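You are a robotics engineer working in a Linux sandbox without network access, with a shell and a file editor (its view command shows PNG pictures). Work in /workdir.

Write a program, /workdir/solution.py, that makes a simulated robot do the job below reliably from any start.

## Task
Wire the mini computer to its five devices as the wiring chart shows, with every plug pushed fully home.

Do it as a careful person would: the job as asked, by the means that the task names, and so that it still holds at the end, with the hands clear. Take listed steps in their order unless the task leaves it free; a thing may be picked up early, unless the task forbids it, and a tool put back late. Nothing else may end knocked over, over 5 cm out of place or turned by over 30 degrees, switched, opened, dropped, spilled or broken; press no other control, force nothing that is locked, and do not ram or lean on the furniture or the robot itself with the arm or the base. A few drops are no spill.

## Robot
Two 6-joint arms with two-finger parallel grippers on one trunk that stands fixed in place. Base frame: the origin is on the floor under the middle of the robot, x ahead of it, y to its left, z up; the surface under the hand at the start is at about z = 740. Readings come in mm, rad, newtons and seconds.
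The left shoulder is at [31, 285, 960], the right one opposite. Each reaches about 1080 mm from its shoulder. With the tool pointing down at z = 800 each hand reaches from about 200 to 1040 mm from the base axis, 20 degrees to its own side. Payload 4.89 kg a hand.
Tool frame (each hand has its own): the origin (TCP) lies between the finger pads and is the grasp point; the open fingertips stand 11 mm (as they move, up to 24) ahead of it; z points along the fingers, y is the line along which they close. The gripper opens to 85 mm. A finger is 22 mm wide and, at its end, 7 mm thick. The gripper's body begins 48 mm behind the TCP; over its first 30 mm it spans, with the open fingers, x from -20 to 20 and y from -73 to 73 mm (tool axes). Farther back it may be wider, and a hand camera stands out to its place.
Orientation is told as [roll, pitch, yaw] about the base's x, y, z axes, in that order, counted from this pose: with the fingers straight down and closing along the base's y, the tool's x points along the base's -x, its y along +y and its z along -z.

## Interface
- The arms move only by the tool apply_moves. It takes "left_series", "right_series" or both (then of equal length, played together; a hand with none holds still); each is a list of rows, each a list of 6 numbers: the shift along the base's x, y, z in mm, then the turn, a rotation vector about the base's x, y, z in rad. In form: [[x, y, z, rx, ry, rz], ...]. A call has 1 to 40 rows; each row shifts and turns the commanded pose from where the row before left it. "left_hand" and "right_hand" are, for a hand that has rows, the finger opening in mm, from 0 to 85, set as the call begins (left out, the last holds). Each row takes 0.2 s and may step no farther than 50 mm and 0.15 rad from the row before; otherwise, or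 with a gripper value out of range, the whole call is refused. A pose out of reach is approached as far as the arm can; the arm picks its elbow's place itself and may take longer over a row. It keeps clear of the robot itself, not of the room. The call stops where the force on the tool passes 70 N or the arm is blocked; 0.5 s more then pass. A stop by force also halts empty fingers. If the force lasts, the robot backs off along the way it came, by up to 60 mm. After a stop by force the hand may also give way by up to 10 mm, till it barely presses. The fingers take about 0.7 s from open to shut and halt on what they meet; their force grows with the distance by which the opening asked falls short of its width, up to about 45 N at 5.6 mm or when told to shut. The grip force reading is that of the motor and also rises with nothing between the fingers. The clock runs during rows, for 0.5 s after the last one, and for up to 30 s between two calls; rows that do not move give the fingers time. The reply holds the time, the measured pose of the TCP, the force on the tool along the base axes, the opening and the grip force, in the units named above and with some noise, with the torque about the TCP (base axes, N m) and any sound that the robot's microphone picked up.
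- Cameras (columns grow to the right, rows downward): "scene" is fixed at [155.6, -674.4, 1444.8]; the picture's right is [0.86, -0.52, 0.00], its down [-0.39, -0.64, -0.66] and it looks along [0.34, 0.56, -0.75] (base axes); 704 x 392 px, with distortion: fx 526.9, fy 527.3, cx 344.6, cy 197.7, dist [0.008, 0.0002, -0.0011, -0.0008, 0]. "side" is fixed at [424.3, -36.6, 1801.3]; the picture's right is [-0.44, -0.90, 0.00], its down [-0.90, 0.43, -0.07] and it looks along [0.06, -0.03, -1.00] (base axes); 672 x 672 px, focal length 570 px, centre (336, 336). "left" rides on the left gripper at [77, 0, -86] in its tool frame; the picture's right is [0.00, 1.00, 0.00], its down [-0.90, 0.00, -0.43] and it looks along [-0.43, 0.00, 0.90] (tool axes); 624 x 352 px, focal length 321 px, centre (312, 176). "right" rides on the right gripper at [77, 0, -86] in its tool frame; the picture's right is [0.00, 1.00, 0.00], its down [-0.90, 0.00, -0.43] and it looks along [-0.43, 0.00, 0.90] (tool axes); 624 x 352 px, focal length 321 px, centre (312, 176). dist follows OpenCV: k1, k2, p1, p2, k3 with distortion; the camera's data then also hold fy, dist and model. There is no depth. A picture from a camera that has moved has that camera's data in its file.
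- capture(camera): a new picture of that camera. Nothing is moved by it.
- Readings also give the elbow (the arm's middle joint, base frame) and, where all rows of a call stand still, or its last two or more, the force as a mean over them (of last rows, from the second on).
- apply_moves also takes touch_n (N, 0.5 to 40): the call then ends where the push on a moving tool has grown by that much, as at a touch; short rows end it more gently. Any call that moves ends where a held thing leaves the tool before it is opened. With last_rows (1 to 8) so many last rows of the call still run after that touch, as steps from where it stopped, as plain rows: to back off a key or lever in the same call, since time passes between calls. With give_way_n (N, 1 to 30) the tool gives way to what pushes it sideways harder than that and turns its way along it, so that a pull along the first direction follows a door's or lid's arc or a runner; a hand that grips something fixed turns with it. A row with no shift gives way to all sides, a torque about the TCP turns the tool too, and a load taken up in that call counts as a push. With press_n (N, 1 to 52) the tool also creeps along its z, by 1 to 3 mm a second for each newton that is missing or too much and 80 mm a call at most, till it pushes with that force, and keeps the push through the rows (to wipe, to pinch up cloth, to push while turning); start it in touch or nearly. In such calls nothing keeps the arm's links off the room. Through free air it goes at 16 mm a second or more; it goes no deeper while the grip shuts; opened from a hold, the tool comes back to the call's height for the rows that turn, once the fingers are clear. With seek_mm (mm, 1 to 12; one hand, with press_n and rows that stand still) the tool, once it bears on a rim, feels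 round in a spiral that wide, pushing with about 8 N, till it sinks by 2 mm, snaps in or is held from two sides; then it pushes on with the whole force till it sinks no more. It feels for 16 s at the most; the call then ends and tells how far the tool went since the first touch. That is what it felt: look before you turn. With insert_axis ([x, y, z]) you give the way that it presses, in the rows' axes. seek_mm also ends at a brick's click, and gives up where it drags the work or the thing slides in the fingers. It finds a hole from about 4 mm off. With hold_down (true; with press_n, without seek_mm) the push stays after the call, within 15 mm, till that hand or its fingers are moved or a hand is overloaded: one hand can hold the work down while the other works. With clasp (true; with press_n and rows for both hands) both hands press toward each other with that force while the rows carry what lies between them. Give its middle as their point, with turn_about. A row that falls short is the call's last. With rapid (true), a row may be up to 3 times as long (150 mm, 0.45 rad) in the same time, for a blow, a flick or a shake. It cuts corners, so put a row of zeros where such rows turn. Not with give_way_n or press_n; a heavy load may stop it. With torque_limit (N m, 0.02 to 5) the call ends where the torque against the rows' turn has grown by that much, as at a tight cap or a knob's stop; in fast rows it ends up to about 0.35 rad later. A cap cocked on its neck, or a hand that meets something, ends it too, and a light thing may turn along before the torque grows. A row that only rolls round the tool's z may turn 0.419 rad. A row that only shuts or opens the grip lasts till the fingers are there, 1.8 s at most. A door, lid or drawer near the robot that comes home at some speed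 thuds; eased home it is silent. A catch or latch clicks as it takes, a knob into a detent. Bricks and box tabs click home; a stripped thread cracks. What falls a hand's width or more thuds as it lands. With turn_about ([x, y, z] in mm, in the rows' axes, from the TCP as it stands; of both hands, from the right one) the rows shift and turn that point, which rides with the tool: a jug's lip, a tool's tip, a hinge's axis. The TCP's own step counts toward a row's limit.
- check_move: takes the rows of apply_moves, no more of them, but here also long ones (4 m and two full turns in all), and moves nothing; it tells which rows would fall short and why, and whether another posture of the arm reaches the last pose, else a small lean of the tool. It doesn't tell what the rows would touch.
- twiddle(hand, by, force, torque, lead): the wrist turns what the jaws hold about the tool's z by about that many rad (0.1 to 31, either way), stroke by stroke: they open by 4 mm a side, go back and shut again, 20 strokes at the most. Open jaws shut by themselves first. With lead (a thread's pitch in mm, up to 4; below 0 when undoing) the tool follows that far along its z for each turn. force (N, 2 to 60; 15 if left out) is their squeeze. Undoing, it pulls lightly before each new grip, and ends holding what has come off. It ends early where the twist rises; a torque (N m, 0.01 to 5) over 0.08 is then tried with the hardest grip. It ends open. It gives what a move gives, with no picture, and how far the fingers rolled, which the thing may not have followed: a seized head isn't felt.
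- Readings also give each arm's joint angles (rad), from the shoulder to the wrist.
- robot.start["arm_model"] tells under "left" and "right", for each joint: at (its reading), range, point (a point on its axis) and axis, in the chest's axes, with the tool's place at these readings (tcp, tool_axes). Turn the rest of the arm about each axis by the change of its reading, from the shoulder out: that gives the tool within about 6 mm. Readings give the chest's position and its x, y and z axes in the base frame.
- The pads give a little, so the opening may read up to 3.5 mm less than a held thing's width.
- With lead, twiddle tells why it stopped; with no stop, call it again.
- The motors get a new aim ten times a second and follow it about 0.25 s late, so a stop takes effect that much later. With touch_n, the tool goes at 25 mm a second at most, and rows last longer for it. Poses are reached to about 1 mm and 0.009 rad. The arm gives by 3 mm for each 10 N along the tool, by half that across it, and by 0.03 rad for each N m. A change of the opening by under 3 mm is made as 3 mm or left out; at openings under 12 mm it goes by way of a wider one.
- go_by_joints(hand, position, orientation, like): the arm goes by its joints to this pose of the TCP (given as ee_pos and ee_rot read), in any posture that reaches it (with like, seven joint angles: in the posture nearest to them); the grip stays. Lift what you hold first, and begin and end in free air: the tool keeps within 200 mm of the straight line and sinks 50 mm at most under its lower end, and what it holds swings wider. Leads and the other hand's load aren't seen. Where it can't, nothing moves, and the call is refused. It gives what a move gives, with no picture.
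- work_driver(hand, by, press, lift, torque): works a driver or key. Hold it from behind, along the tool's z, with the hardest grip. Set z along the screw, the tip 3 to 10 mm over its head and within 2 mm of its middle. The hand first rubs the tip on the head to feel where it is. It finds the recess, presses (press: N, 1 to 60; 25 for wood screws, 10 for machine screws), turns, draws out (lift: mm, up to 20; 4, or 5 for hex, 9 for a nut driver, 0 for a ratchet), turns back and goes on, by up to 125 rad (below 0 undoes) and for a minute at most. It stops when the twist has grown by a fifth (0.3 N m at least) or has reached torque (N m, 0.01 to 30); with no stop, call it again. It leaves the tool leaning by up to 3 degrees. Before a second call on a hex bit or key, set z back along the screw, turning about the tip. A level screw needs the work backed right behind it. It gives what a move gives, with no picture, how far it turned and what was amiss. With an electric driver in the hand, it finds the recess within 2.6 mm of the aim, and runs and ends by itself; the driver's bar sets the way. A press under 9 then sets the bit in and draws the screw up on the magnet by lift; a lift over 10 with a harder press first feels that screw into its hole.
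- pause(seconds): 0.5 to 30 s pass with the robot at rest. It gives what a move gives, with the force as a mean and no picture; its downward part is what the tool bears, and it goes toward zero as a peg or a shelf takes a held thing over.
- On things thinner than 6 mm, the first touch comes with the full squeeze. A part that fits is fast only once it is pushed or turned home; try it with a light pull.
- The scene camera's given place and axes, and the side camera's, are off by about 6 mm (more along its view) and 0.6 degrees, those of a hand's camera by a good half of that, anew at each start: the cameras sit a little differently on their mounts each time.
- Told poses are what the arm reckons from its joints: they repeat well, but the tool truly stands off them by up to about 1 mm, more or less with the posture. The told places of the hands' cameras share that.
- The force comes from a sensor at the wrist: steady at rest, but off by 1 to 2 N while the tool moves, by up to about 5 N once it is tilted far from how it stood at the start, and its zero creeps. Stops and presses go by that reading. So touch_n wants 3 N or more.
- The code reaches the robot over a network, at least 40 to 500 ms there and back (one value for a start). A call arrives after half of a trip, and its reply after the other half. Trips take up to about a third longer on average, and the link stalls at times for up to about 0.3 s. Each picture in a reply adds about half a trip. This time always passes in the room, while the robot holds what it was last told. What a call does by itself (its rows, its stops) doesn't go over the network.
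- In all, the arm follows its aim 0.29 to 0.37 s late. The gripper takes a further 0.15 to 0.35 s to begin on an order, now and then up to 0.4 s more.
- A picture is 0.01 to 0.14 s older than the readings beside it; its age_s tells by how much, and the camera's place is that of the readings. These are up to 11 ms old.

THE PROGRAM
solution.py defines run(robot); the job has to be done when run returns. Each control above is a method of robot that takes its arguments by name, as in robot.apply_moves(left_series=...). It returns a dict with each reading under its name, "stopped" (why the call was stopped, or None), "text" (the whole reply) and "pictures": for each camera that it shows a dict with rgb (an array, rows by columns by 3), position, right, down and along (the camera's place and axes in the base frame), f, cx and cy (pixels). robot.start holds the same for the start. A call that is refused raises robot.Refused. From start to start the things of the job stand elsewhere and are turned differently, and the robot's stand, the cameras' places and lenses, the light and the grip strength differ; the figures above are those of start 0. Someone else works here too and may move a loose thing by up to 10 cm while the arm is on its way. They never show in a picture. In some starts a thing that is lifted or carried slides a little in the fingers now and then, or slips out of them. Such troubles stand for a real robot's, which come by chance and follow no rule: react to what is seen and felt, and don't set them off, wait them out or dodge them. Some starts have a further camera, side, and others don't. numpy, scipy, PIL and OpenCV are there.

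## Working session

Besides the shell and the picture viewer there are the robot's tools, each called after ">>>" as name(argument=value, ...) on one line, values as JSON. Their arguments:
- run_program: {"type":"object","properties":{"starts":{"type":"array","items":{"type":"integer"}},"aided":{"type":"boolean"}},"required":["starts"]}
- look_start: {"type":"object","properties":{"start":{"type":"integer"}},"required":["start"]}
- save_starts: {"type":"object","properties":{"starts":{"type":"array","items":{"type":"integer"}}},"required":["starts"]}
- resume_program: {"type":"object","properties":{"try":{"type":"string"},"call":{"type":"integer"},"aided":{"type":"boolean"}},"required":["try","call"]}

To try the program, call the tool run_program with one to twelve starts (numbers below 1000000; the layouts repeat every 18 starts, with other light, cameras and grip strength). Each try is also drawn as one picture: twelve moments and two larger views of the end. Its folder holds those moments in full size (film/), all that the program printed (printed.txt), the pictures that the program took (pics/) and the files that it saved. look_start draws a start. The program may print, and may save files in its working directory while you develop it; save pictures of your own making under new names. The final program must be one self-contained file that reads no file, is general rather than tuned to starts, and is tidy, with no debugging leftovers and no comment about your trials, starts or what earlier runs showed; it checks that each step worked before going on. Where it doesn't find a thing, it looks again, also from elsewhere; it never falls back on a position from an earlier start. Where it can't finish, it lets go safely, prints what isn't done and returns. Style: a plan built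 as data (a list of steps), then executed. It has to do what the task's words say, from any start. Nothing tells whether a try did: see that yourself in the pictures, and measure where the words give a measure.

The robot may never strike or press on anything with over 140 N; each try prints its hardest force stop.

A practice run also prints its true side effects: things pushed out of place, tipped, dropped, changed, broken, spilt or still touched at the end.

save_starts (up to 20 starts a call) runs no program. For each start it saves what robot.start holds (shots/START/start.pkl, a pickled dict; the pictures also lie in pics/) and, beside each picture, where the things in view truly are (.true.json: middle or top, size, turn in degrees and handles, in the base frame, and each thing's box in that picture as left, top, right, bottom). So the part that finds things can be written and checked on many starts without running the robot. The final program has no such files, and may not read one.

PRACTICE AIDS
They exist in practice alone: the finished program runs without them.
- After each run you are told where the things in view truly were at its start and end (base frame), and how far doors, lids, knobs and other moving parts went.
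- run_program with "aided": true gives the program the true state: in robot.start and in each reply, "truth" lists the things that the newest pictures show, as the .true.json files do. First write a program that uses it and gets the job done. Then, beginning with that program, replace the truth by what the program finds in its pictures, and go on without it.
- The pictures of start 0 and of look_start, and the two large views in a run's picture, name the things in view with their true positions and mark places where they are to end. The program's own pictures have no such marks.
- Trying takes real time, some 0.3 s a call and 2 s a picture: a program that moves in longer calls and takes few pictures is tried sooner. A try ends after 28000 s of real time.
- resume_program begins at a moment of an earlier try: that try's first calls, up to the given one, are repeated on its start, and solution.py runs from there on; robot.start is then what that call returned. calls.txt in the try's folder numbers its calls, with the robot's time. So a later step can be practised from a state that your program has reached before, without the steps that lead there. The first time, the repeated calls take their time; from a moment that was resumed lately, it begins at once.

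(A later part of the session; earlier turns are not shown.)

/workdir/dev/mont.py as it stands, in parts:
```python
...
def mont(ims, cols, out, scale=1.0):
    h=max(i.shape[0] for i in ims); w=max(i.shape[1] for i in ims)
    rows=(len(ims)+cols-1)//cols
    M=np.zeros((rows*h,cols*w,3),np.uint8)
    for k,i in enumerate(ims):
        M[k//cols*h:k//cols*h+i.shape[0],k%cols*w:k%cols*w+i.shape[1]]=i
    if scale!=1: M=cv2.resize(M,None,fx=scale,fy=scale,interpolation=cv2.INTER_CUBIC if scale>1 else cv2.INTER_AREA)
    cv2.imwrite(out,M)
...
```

View /workdir/tmp/m.png

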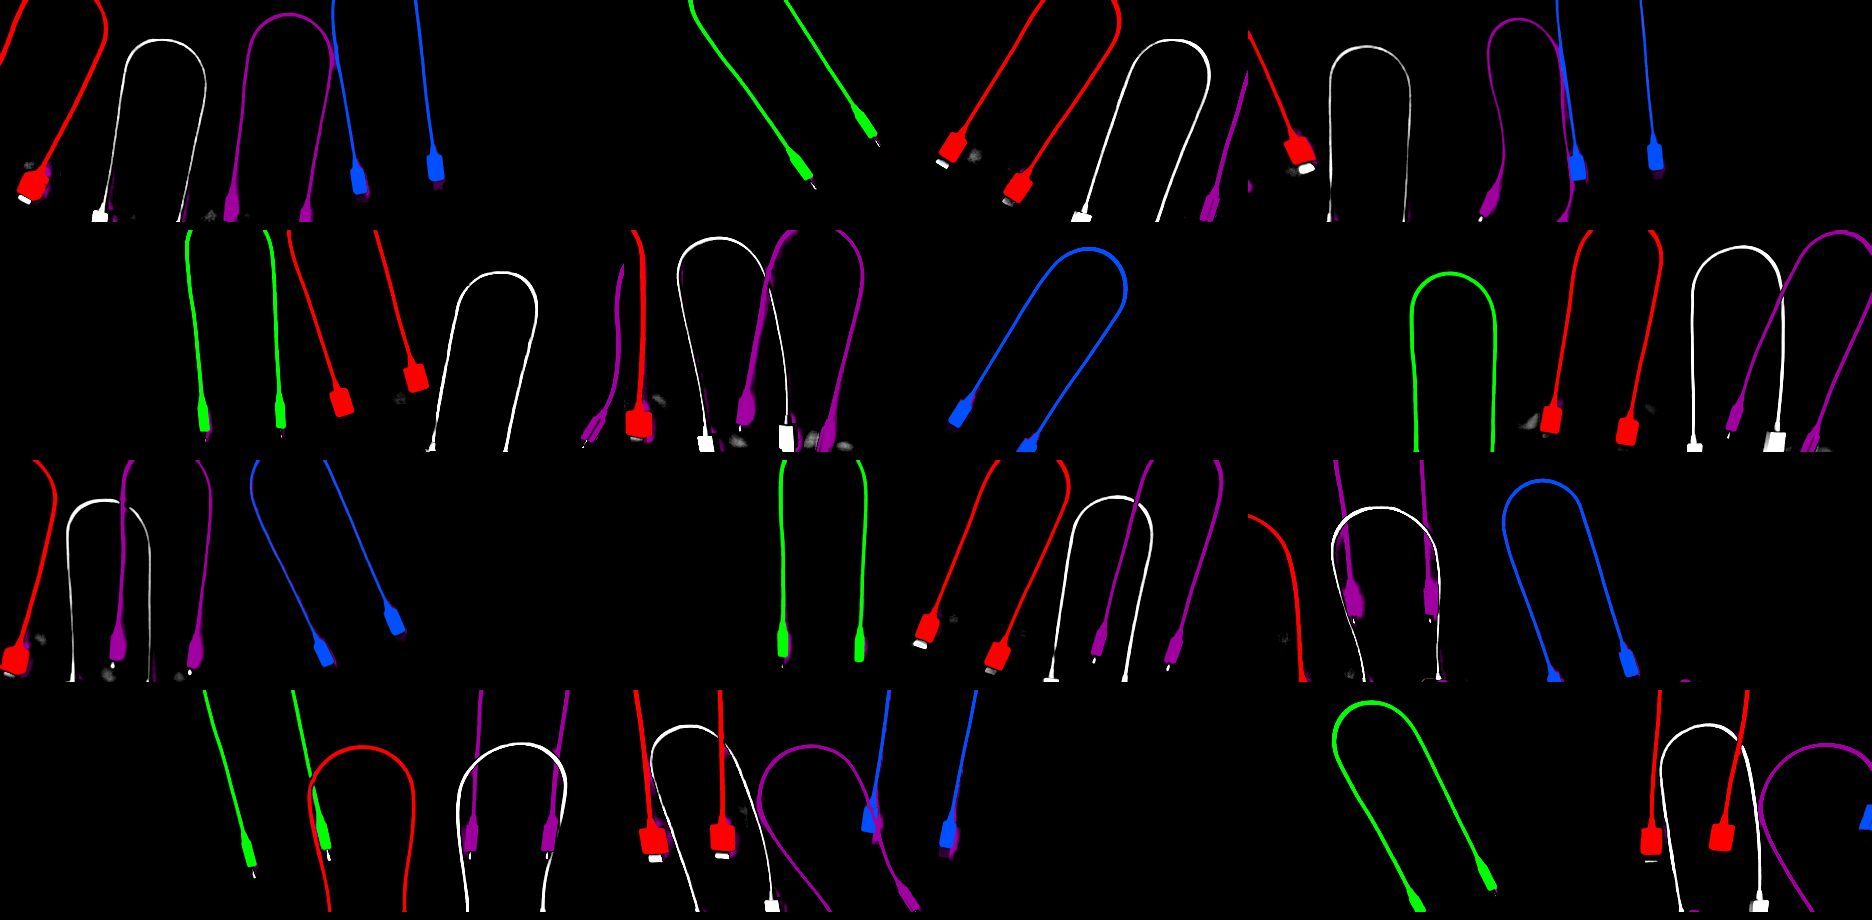

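```bash
cd /workdir && ls -la . src dev runs && cat src/a_head.py
```

```text
.:
total 40
drwxr-xr-x  9 agent agent 4096 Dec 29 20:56 .
drwxr-xr-x 22 root  root  4096 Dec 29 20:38 ..
drwxr-xr-x  2 agent agent 4096 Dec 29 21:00 dev
drwxr-xr-x  2 agent agent 4096 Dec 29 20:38 pics
drwxr-xr-x 13 agent agent 4096 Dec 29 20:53 runs
drwxr-xr-x 20 agent agent 4096 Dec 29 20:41 shots
-rw-r--r--  1 agent agent 3254 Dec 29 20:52 solution.py
drwxr-xr-x  2 agent agent 4096 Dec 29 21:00 src
drwxr-xr-x  3 agent agent 4096 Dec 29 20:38 start0
drwxr-xr-x  2 agent agent 4096 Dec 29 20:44 tmp

dev:
total 24
drwxr-xr-x 2 agent agent 4096 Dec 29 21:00 .
drwxr-xr-x 9 agent agent 4096 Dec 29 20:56 ..
-rw-r--r-- 1 agent agent 1636 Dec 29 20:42 base.py
-rw-r--r-- 1 agent agent 1269 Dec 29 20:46 cam.py
-rw-r--r-- 1 agent agent  716 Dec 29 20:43 mont.py
-rw-r--r-- 1 agent agent 1471 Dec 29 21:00 testplug.py

runs:
total 52
drwxr-xr-x 13 agent agent 4096 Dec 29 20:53 .
drwxr-xr-x  9 agent agent 4096 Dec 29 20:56 ..
drwxr-xr-x  4 agent agent 4096 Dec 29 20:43 002_start0
drwxr-xr-x  4 agent agent 4096 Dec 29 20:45 003_start0
drwxr-xr-x  4 agent agent 4096 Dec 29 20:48 004_start0
drwxr-xr-x  4 agent agent 4096 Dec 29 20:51 005_start0
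drwxr-xr-x  4 agent agent 4096 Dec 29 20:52 006_start0
drwxr-xr-x  4 agent agent 4096 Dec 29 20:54 007_start18
drwxr-xr-x  4 agent agent 4096 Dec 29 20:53 007_start19
drwxr-xr-x  4 agent agent 4096 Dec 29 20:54 007_start20
drwxr-xr-x  4 agent agent 4096 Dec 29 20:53 007_start21
drwxr-xr-x  4 agent agent 4096 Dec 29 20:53 007_start22
drwxr-xr-x  4 agent agent 4096 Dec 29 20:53 007_start23

src:
total 28
drwxr-xr-x 2 agent agent 4096 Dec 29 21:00 .
drwxr-xr-x 9 agent agent 4096 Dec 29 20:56 ..
-rw-r--r-- 1 agent agent 8340 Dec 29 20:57 a_head.py
-rw-r--r-- 1 agent agent 4344 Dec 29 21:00 b_plugs.py
"""Wire the mini computer to its five devices.

Lengths are in mm, angles in rad, forces in N; places are in the base frame.
The hand cameras find the sockets and are calibrated on them. Then the plan's
steps are carried out: each finds a plug, picks it up and pushes it home.
"""
from dataclasses import dataclass, field

import cv2
import numpy as np
from scipy.optimize import least_squares
from scipy.spatial.transform import Rotation

deg = np.radians
UP = np.array([0.0, 0.0, 1.0])
HANDS = ("left", "right")
SIDE = {"left": 1, "right": -1}


# ---------------------------------------------------------------- the things

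@dataclass(frozen=True)
class Lead:
    """One line of the wiring chart, with the shape of its plugs and sockets."""
    colour: str
    port: str
    device: str
    hand: str
    width: float      # of the plug's body
    height: float
    round: bool
    pin: float        # length of the metal tip
    hole: tuple       # width and height of the socket
    frame: tuple      # colour of the frame printed round both sockets
    case: tuple       # colour of the device's front
    tall: bool        # the device, or its neighbour, rises far above the socket

    def __repr__(self):
        return self.colour


WHITE_CASE, BLACK_CASE = (225, 225, 222), (48, 48, 50)
CHART = (
    Lead("black", "POWER", "power supply", "left", 12, 12, True, 10, (6.5, 6.5), (235, 170, 45), BLACK_CASE, False),
    Lead("blue", "NETWORK", "router", "left", 15, 13, False, 13, (13, 9), (55, 100, 185), WHITE_CASE, False),
    Lead("red", "SCREEN", "screen", "right", 21, 12, False, 9, (15.3, 5.6), (195, 55, 50), BLACK_CASE, True),
    Lead("green", "SOUND", "speaker", "right", 11, 11, True, 14, (4.6, 4.6), (55, 155, 75), (62, 115, 68), True),
    Lead("white", "DISK", "disk", "right", 17, 11, False, 9, (13.2, 5.6), (250, 250, 250), (48, 64, 108), True),
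)
COMPUTER = "computer"
PORT_PITCH = 40.0         # the computer's sockets stand in the chart's order, left to right
FRAME = (30.0, 26.0)
SOCKET_HEIGHT = 34.0      # above the table
TABLE_GUESS = 740.0
BODY, RELIEF, CORD = 28.0, 10.0, 4.0   # lengths of a plug's body and strain relief; the cord's thickness


def heading(yaw):
    return np.array([np.cos(yaw), np.sin(yaw), 0.0])


def leftward(yaw):
    return np.array([-np.sin(yaw), np.cos(yaw), 0.0])


def wrap(angle):
    return (angle + np.pi) % (2 * np.pi) - np.pi


# ---------------------------------------------------------------- pictures

class View:
    """A hand camera's picture. mount corrects the camera's told place and turn, in its own axes."""

    def __init__(self, picture, mount=np.zeros(6)):
        self.picture = picture
        told = np.array([picture[k] for k in ("right", "down", "along")], float)
        self.position = np.array(picture["position"], float) + mount[:3] @ told
        self.axes = Rotation.from_rotvec(mount[3:]).as_matrix() @ told
        self.focal = np.array([picture["f"], picture.get("fy", picture["f"])])
        self.centre = np.array([picture["cx"], picture["cy"]]) - 0.5
        self.size = np.array(picture["rgb"].shape[1::-1])

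    def project(self, points):
        local = (np.asarray(points) - self.position) @ self.axes.T
        return local[..., :2] / np.maximum(local[..., 2:], 1.0) * self.focal + self.centre

    def ray(self, pixel):
        return np.append((np.asarray(pixel) - self.centre) / self.focal, 1.0) @ self.axes

    def sample(self, points, image=None):
        """The picture's values at a grid of points in the room."""
        pixels = self.project(points).astype(np.float32)
        image = self.picture["rgb"] if image is None else image
        return cv2.remap(image, pixels[..., 0], pixels[..., 1], cv2.INTER_LINEAR, borderMode=cv2.BORDER_REPLICATE)

    def shows(self, points, margin=2):
        pixels = self.project(points)
        return np.all((pixels > margin) & (pixels < self.size - margin), axis=-1)


def logs(rgb):
    """Logarithms of the colours: in these, light and colour cast are only offsets."""
    return np.log(np.asarray(rgb, np.float32) + 8)


def ticks(half, scale):
    count = int(round(half * scale))
    return np.arange(-count, count + 1) / scale


def grid(centre, across, down, half_width, half_height, scale):
    """Points of a flat patch, as rows and columns, at scale points a millimetre."""
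    u, v = np.meshgrid(ticks(half_width, scale), ticks(half_height, scale))
    return centre + u[..., None] * across + v[..., None] * down


def peak(score):
    """The highest value of a map and its offset (column, row) from the map's middle, to a part of a cell."""
    row, column = np.unravel_index(np.argmax(score), score.shape)
    offset = []
    for line, at in ((score[row], column), (score[:, column], row)):
        fraction = 0.0
        if 0 < at < len(line) - 1:
            fraction = 0.5 * (line[at + 1] - line[at - 1]) / max(2 * line[at] - line[at - 1] - line[at + 1], 1e-9)
        offset.append(at + fraction - (len(line) - 1) / 2)
    return float(score[row, column]), np.array(offset)


def box_distance(u, v, width, height, radius):
    """Signed distance from the outline of a rounded rectangle."""
    a, b = np.abs(u) - width / 2 + radius, np.abs(v) - height / 2 + radius
    return np.hypot(np.maximum(a, 0), np.maximum(b, 0)) + np.minimum(np.maximum(a, b), 0) - radius


# ---------------------------------------------------------------- finding the sockets

def port_offset(lead):
    """How far to the left of the computer's middle the lead's socket lies."""
    return ((len(CHART) - 1) / 2 - CHART.index(lead)) * PORT_PITCH


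def detail(rgb, scale):
    """What is left of a patch without its shading."""
    image = logs(rgb)
    return image - cv2.GaussianBlur(image, (0, 0), 4 * scale)


def draw_front(case, sockets, scale, blur):
    """How a front with these sockets, given as (lead, offset to the left), looks."""
    fine = 4
    half_width = max(abs(offset) for _, offset in sockets) + FRAME[0] / 2 + 2
    u, v = np.meshgrid(ticks(half_width, fine), ticks(FRAME[1] / 2 + 2, fine))
    image = np.zeros(u.shape + (3,), np.float32) + case
    for lead, offset in sockets:
        image[np.abs(box_distance(u + offset, v, *FRAME, 2.0)) < 0.75] = lead.frame
        hole = box_distance(u + offset, v, *lead.hole, lead.hole[0] / 2 if lead.round else 0.1)
        image[hole < 0.7] = 150
        image[hole < 0] = 42
    step = int(fine / scale)
    return detail(cv2.GaussianBlur(image, (0, 0), blur * fine)[::step, ::step], scale)


def match_front(view, pattern, centre, yaw, reach, scale):
    """Scores for a pattern lying on the upright plane through centre, within reach (sideways, up) of it."""
    half = (np.array(pattern.shape[1::-1]) - 1) / 2 / scale + reach
    points = grid(centre, -leftward(yaw), -UP, *half, scale)
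    score = cv2.matchTemplate(detail(view.sample(points), scale), pattern, cv2.TM_CCOEFF_NORMED)
    seen = cv2.erode(view.shows(points).astype(np.uint8), np.ones(pattern.shape[:2], np.uint8), anchor=(0, 0))
    score, offset = peak(np.nan_to_num(score) * seen[:score.shape[0], :score.shape[1]])
    return score, centre - (leftward(yaw) * offset[0] + UP * offset[1]) / scale


def find_computer(view):
    """Score, middle and heading of the computer's row of sockets, searched at all distances ahead."""
    pattern = draw_front(WHITE_CASE, [(lead, port_offset(lead)) for lead in CHART], 1, 1.2)

    def best(centres, yaws, reach):
        return max((match_front(view, pattern, centre, yaw, reach, 1) + (yaw,) for centre in centres for yaw in yaws),
                   key=lambda found: found[0])

    below = np.append(view.position[:2], TABLE_GUESS + SOCKET_HEIGHT)
    _, centre, yaw = best([below + [x, 0, 0] for x in range(120, 520, 10)], deg([-24, -16, -8, 0, 8, 16, 24]), (300, 12))
    for step, turn in ((5, deg(3)), (2, deg(1))):
        score, centre, yaw = best([centre + heading(yaw) * step * k for k in range(-3, 4)],
                                  yaw + turn * np.arange(-2, 3), (16, 16))
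    return score, centre, yaw


def find_socket(view, lead, device, centre, yaw, reach):
    """Score and place of one socket near centre."""
    scale = 2
    pattern = draw_front(WHITE_CASE if device == COMPUTER else lead.case, [(lead, 0)], scale, 0.7)
    return match_front(view, pattern, centre, yaw, reach, scale)
```

```bash
cd /workdir && cat src/b_plugs.py && cat dev/testplug.py && cat dev/base.py && cat dev/cam.py && cat dev/mont.py && cat solution.py
```

```text
# ---------------------------------------------------------------- finding the plugs

def ramp(values, low, high):
    return np.clip((values - low) / (high - low), 0, 1)


def colour_maps(view, table):
    """For each lead's colour, how surely each pixel has it, judged against the table round it."""
    rgb = np.ascontiguousarray(view.picture["rgb"])
    window = int(30 * view.focal[0] / (view.position[2] - table)) * 2 + 1
    change = logs(cv2.GaussianBlur(rgb.astype(np.float32), (0, 0), 0.6)) - logs(cv2.medianBlur(rgb, min(window, 151)))
    r, g, b = np.moveaxis(change, 2, 0)
    light, bluer, greener = (r + g + b) / 3, b - r, g - (r + b) / 2
    maps = {"blue": ramp(bluer, 0.5, 0.85) * ramp(-greener, -0.3, -0.2),
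            "green": ramp(greener, 0.16, 0.36),
            "red": ramp(-greener, 0.13, 0.3)}
    grey = 1 - np.maximum.reduce(list(maps.values()))
    maps["black"] = grey * ramp(-light + 1.5 * np.clip(bluer, -0.1, 0.1), 0.45, 0.9)
    maps["white"] = grey * ramp(light + np.clip(bluer, -0.2, 0.2), 0.22, 0.48)
    return maps


@dataclass
class Plug:
    """A plug lying on the table: the middle of its body and the way its tip points."""
    lead: Lead
    centre: np.ndarray
    yaw: float
    score: float

    def at(self, along, aside=0.0):
        return self.centre + heading(self.yaw) * along + leftward(self.yaw) * aside


def plug_outline(lead, u, v, slant, tail=10.0):
    """Signed distances from a lying plug's body and tail, as seen along slant (run per rise, in its own axes)."""
    body = np.full(u.shape, np.inf)
    for share in np.linspace(-0.9, 0.9, 7):
        rise = share * lead.height / 2
        width = lead.width * (np.sqrt(1 - share ** 2) if lead.round else 1)
        body = np.minimum(body, box_distance(u - rise * slant[0], v - rise * slant[1], BODY, width, 1.0))
    behind = -u - BODY / 2
    radius = np.interp(behind, [0, RELIEF, RELIEF + 1], [3.8, 2.8, CORD / 2]) * np.hypot(1, slant[1])
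    return body, np.maximum.reduce([np.abs(v) - radius, -behind, behind - RELIEF - tail])


def plug_pattern(lead, slant, scale):
    """Weights that sum to about 1 on a plug of the lead's colour and stay small on a cord or a broad patch."""
    u, v = np.meshgrid(ticks(36, scale), ticks(24, scale))
    body, tail = plug_outline(lead, u, v, slant)
    inside = ramp(-body, -0.5, 1.0)
    trailing = ramp(-tail, -0.5, 0.5) * (body > 1)
    around = ramp(body, 0.0, 1.5) * (body < 5) * (tail > 1.5)
    ahead = (u > 0) & (body > 2) & (np.abs(v) < 3.5)
    return sum(weight * part / part.sum() for weight, part in
               ((0.75, inside), (0.25, trailing), (-0.55, around), (-0.15, ahead))).astype(np.float32)


def fit_plug(view, evidence, lead, centre, yaws, reach, scale):
    """The best place and heading for a plug within reach of centre."""
    sight = view.position - centre
    fits = []
    for yaw in yaws:
        slant = -np.array([sight @ heading(yaw), sight @ leftward(yaw)]) / sight[2]
        patch = view.sample(grid(centre, heading(yaw), leftward(yaw), 36 + reach, 24 + reach, scale), evidence)
        score, offset = peak(cv2.matchTemplate(patch, plug_pattern(lead, slant, scale), cv2.TM_CCORR))
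        fits.append(Plug(lead, centre + (heading(yaw) * offset[0] + leftward(yaw) * offset[1]) / scale, yaw, score))
    return max(fits, key=lambda plug: plug.score)


def find_plugs(view, evidence, lead, middle, half_size):
    """All that looks like a plug of this lead on the table round middle, the likeliest first."""
    points = grid(middle, heading(0), leftward(0), *half_size, 1)
    blobs = cv2.GaussianBlur(view.sample(points, evidence) * view.shows(points), (0, 0), 4)
    found = []
    for _ in range(8):
        row, column = np.unravel_index(np.argmax(blobs), blobs.shape)
        if blobs[row, column] < 0.4:
            break
        plug = fit_plug(view, evidence, lead, points[row, column], deg(np.arange(-180, 180, 12)), 12, 1)
        plug = fit_plug(view, evidence, lead, plug.centre, plug.yaw + deg(np.arange(-8, 9, 1.0)), 3, 2)
        cv2.circle(blobs, (int(column), int(row)), 15, 0, -1)
        found.append(plug)
    distinct = []
    for plug in sorted(found, key=lambda plug: -plug.score):
        if all(np.linalg.norm(plug.centre - other.centre) > 16 for other in distinct):
            distinct.append(plug)
    return distinct
import sys,pickle,time,json,glob; sys.path.insert(0,'dev')
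exec(open('src/a_head.py').read()+open('src/b_plugs.py').read())
from mont import mont
np.set_printoptions(precision=1,suppress=True,linewidth=200)
ims=[]
for s,fx in zip(range(18,24),(654,604,554,654,554,554)):
    L=pickle.load(open(f'runs/007_start{s}/log.pkl','rb'))
    for t,c,r in L:
        if t!='survey': continue
        v=View(r['pictures'][c]); t0=time.time(); M=colour_maps(v,740)
        vis=np.zeros((352,624,3),np.float32)
        for k,col in dict(red=(0,0,255),green=(0,255,0),blue=(255,80,0),white=(255,255,255),black=(160,0,160)).items():
            M[k][222:]=0; vis+=M[k][...,None]*col
        ims.append(np.clip(vis,0,255).astype(np.uint8)[:230])
        out=[]
        for l in CHART:
            for p in find_plugs(v,M[l.colour],l,np.array([fx-170,v.position[1],740+l.height/2]),(165,400)):
                if p.score<0.3: continue
                T=[t for t in r['truth'] if t['name'].startswith(l.colour) and 'plug' in t['name']]
                e=[(p.centre-(np.array(t['centre'])+heading(deg(t['yaw']+90))*(5-l.pin/2)),np.degrees(wrap(p.yaw-deg(t['yaw']+90)))) for t in T]
                e=min(e,key=lambda e:np.linalg.norm(e[0])) if e else (np.ones(3)*99,0)
                out.append(f"{l}:{p.score:.2f}"+(f"({np.linalg.norm(e[0][:2]):.0f},{e[1]:.0f})" if np.linalg.norm(e[0])<12 else ' FALSE'))
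        print(s,c,round(time.time()-t0,1),' '.join(out))
mont(ims,3,'tmp/m.png')
import numpy as np, cv2, pickle, time
from scipy.spatial.transform import Rotation as Rot
R0 = np.diag([-1., 1., -1.])
def rot_of(rpy): return Rot.from_euler('xyz', rpy).as_matrix() @ R0
def tool(tilt, yaw=0., roll=0.): return rot_of([roll, -tilt, yaw])
class Rig:
    def __init__(s, robot):
        s.r = robot; s.last = robot.start; s.log = []
    def pose(s, h):
        return np.array(s.last[h+'_ee_pos']), rot_of(s.last[h+'_ee_rot'])
    def rows(s, h, p, R, step=45., turn=0.14, n=1):
        p0, Ra = s.pose(h)
        d = np.array(p) - p0; w = Rot.from_matrix(R @ Ra.T).as_rotvec()
        n = max(n, int(np.ceil(max(np.linalg.norm(d)/step, np.linalg.norm(w)/turn))))
        return [list(np.r_[d, w]/n)]*n
    def call(s, name, **kw):
        t = time.time()
        s.last = getattr(s.r, name)(**kw)
        L = s.last
        print(name, {k: v for k, v in kw.items() if 'series' not in k}, 't', L.get('time'), 'real %.1f' % (time.time()-t), 'stopped', L.get('stopped'), 'pics', list(L.get('pictures', {})))
        return L
    def go(s, h, p, R, opening=None, step=45., **kw):
        a = {h+'_series': s.rows(h, p, R, step)}
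        if opening is not None: a[h+'_hand'] = opening
        L = s.call('apply_moves', **a, **kw)
        print('   ', h, np.round(p, 1), '->', L[h+'_ee_pos'], L[h+'_ee_rot'], 'F', L[h+'_force'], 'M', L[h+'_moment'], 'open', L[h+'_opening'], L[h+'_finger_force'])
        return L
    def snap(s, cam, tag=''):
        L = s.r.capture(camera=cam)
        s.log.append((tag, cam, {k: v for k, v in L.items()}))
        pickle.dump(s.log, open('log.pkl', 'wb'))
        return L['pictures'][cam]
import json, cv2, numpy as np
def load(path):
    d=json.load(open(path+'.json')); d['rgb']=cv2.imread(path+'.png')[:,:,::-1].copy()
    for k in ('position','right','down','along'): d[k]=np.array(d[k])
    return d
def proj(c,P):
    Q=(np.asarray(P)-c['position']); z=Q@c['along']
    return np.stack([c['cx']+c['f']*(Q@c['right'])/z, c['cy']+c['f']*(Q@c['down'])/z],-1)
def ray(c,u,v):
    return c['along']+c['right']*(u-c['cx'])/c['f']+c['down']*(v-c['cy'])/c['f']
def rect(c,x,y0,y1,z0,z1,s=4):
    Y,Z=np.meshgrid(np.arange(y0,y1,-1/s),np.arange(z1,z0,-1/s))
    uv=proj(c,np.stack([np.full_like(Y,x),Y,Z],-1)).astype(np.float32)-0.5
    return cv2.remap(c['rgb'],uv[...,0],uv[...,1],cv2.INTER_CUBIC)
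def tri(obs):
    A=np.zeros((3,3));b=np.zeros(3)
    for c,u,v in obs:
        r=ray(c,u,v);r/=np.linalg.norm(r);M=np.eye(3)-np.outer(r,r);A+=M;b+=M@c['position']
    return np.linalg.solve(A,b)
def top(c,p,yaw,z,hw=35,hh=18,s=10):
    a=np.radians(yaw); d=np.array([np.cos(a),np.sin(a),0]); n=np.array([-np.sin(a),np.cos(a),0])
    U,V=np.meshgrid(np.arange(-hw,hw,1/s),np.arange(hh,-hh,-1/s))
    P=np.array([p[0],p[1],z])+U[...,None]*d+V[...,None]*n
    uv=proj(c,P).astype(np.float32)-0.5
    return cv2.remap(c['rgb'],uv[...,0],uv[...,1],cv2.INTER_CUBIC)
import sys, cv2, numpy as np
def mont(ims, cols, out, scale=1.0):
    h=max(i.shape[0] for i in ims); w=max(i.shape[1] for i in ims)
    rows=(len(ims)+cols-1)//cols
    M=np.zeros((rows*h,cols*w,3),np.uint8)
    for k,i in enumerate(ims):
        M[k//cols*h:k//cols*h+i.shape[0],k%cols*w:k%cols*w+i.shape[1]]=i
    if scale!=1: M=cv2.resize(M,None,fx=scale,fy=scale,interpolation=cv2.INTER_CUBIC if scale>1 else cv2.INTER_AREA)
    cv2.imwrite(out,M)
if __name__=='__main__':
    out,cols,scale=sys.argv[1],int(sys.argv[2]),float(sys.argv[3])
    ims=[]
    for f in sys.argv[4:]:
        i=cv2.imread(f); cv2.putText(i,f.split('/')[-1][:-4],(3,12),0,0.4,(0,255,255),1); ims.append(i)
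    mont(ims,cols,out,scale)
import numpy as np, cv2, pickle, time
from scipy.spatial.transform import Rotation as Rot
R0 = np.diag([-1., 1., -1.])
def rot_of(rpy): return Rot.from_euler('xyz', rpy).as_matrix() @ R0
def tool(tilt, yaw=0., roll=0.): return rot_of([roll, -tilt, yaw])
class Rig:
    def __init__(s, robot):
        s.r = robot; s.last = robot.start; s.log = []
    def pose(s, h):
        return np.array(s.last[h+'_ee_pos']), rot_of(s.last[h+'_ee_rot'])
    def rows(s, h, p, R, step=45., turn=0.14, n=1):
        p0, Ra = s.pose(h)
        d = np.array(p) - p0; w = Rot.from_matrix(R @ Ra.T).as_rotvec()
        n = max(n, int(np.ceil(max(np.linalg.norm(d)/step, np.linalg.norm(w)/turn))))
        return [list(np.r_[d, w]/n)]*n
    def call(s, name, **kw):
        t = time.time()
        s.last = getattr(s.r, name)(**kw)
        L = s.last
        print(name, {k: v for k, v in kw.items() if 'series' not in k}, 't', L.get('time'), 'real %.1f' % (time.time()-t), 'stopped', L.get('stopped'), 'pics', list(L.get('pictures', {})))
        return L
    def go(s, h, p, R, opening=None, step=45., **kw):
        a = {h+'_series': s.rows(h, p, R, step)}
        if opening is not None: a[h+'_hand'] = opening
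        L = s.call('apply_moves', **a, **kw)
        print('   ', h, np.round(p, 1), '->', L[h+'_ee_pos'], L[h+'_ee_rot'], 'F', L[h+'_force'], 'M', L[h+'_moment'], 'open', L[h+'_opening'], L[h+'_finger_force'])
        return L
    def snap(s, cam, tag=''):
        L = s.r.capture(camera=cam)
        s.log.append((tag, cam, {k: v for k, v in L.items()}))
        pickle.dump(s.log, open('log.pkl', 'wb'))
        return L['pictures'][cam]
D = np.radians
CAM=np.array([77.,0,-86])
def run(robot):
    g = Rig(robot)
    chart=None
    for t in robot.start['truth']:
        if 'chart' in t['name']: chart=t['centre']
    def both(pl,Rl,pr,Rr):
        n=max(len(g.rows('left',pl,Rl)),len(g.rows('right',pr,Rr)))
        L=g.call('apply_moves',left_series=g.rows('left',pl,Rl,n=n),right_series=g.rows('right',pr,Rr,n=n))
        print(np.round(np.array(L['left_ee_pos'])-pl,1),np.round(np.array(L['right_ee_pos'])-pr,1))
    both([440,200,960],tool(D(28)),[440,-200,960],tool(D(28)))
    both([440,130,930],tool(D(30)),[440,-130,930],tool(D(30)))
    g.snap('left','row'); g.snap('right','row')
    for t in g.log[-1][2]['truth']+g.log[-2][2]['truth']:
        if 'chart' in t['name']: chart=t['centre']
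    fx,cy=chart[0]-260,chart[1]
    R=tool(D(-15))
    both(np.array([fx-190,cy+210,1090])-R@CAM,R,np.array([fx-190,cy-190,1090])-R@CAM,R)
    g.snap('left','survey'); g.snap('right','survey')
    park={'left':[450,600,1030],'right':[450,-600,1030]}
    for h,o,sg in (('left','right',1),('right','left',-1)):
        g.go(o,park[o],tool(0))
        def look(y,dist,tilt,yaw,tag):
            R=tool(D(tilt),D(yaw))
            ax=R@np.array([-0.43,0,0.903])
            c=np.array([fx,cy+y,774])-dist*ax
            g.go(h,c-R@CAM,R); g.snap(h,tag)
        g.go(h,[fx-100,cy+sg*100,950],tool(D(20)))
        look(0,230,25,35,'cal'); look(0,210,35,0,'cal'); look(0,230,25,-35,'cal'); look(0,240,5,0,'cal')
        for y in ([215] if h=='left' else [-200,-290]):
            look(y,220,30,0,'dev')
        p,R=g.pose(h); g.go(h,[fx-120,p[1],1000],tool(0))
```

View /workdir/start0/pics/000_scene.png

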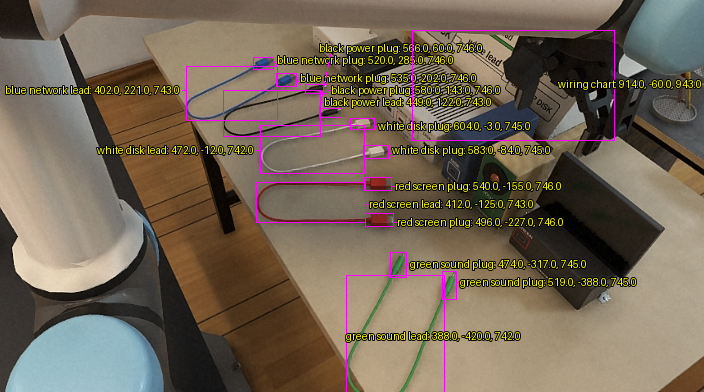

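```bash
cd /workdir && ls runs/007_start18 runs/007_start18/* shots/0 shots/0/pics && python3 - <<'E'
import glob,cv2,sys
sys.path.insert(0,'dev')
from mont import mont
import os
ims=[]
for s in range(18):
    f=glob.glob(f'shots/{s}/pics/*side.png')
    print(s,[os.path.basename(x) for x in glob.glob(f'shots/{s}/pics/*.png')])
    i=cv2.imread(glob.glob(f'shots/{s}/pics/*scene.png')[0]); ims.append(i)
mont(ims[:9],3,'tmp/m.png',0.9)
E
```

```text
runs/007_start18/calls.txt
runs/007_start18/film.png
runs/007_start18/log.pkl
runs/007_start18/printed.txt
runs/007_start18/solution.py

runs/007_start18:
calls.txt
film
film.png
log.pkl
pics
printed.txt
solution.py

runs/007_start18/film:
00_0s.png
01_7s.png
02_12s.png
03_12s.png
04_20s.png
05_26s.png
06_31s.png
07_37s.png
08_42s.png
09_42s.png
10_47s.png
11_52s.png

runs/007_start18/pics:
000_left.json
000_left.png
000_right.json
000_right.png
000_scene.json
000_scene.png
000_side.json
000_side.png
003_left.json
003_left.png
004_right.json
004_right.png
007_left.json
007_left.png
008_right.json
008_right.png
013_left.json
013_left.png
015_left.json
015_left.png
018_left.json
018_left.png
020_left.json
020_left.png
023_left.json
023_left.png
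030_right.json
030_right.png
032_right.json
032_right.png
035_right.json
035_right.png
037_right.json
037_right.png
040_right.json
040_right.png
042_right.json
042_right.png

shots/0:
pics
start.pkl

shots/0/pics:
000_left.json
000_left.png
000_left.true.json
000_right.json
000_right.png
000_right.true.json
000_scene.json
000_scene.png
000_scene.true.json
000_side.json
000_side.png
000_side.true.json
0 ['000_scene.png', '000_left.png', '000_right.png', '000_side.png']
1 ['000_scene.png', '000_left.png', '000_right.png', '000_side.png']
2 ['000_scene.png', '000_left.png', '000_right.png', '000_side.png']
3 ['000_scene.png', '000_left.png', '000_right.png', '000_side.png']
4 ['000_scene.png', '000_left.png', '000_right.png', '000_side.png']
5 ['000_scene.png', '000_left.png', '000_right.png', '000_side.png']
6 ['000_scene.png', '000_left.png', '000_right.png', '000_side.png']
7 ['000_scene.png', '000_left.png', '000_right.png', '000_side.png']
8 ['000_scene.png', '000_left.png', '000_right.png', '000_side.png']
9 ['000_scene.png', '000_left.png', '000_right.png', '000_side.png']
10 ['000_scene.png', '000_left.png', '000_right.png', '000_side.png']
11 ['000_scene.png', '000_left.png', '000_right.png', '000_side.png']
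12 ['000_scene.png', '000_left.png', '000_right.png', '000_side.png']
13 ['000_scene.png', '000_left.png', '000_right.png', '000_side.png']
14 ['000_scene.png', '000_left.png', '000_right.png', '000_side.png']
15 ['000_scene.png', '000_left.png', '000_right.png', '000_side.png']
16 ['000_scene.png', '000_left.png', '000_right.png', '000_side.png']
17 ['000_scene.png', '000_left.png', '000_right.png', '000_side.png']
```

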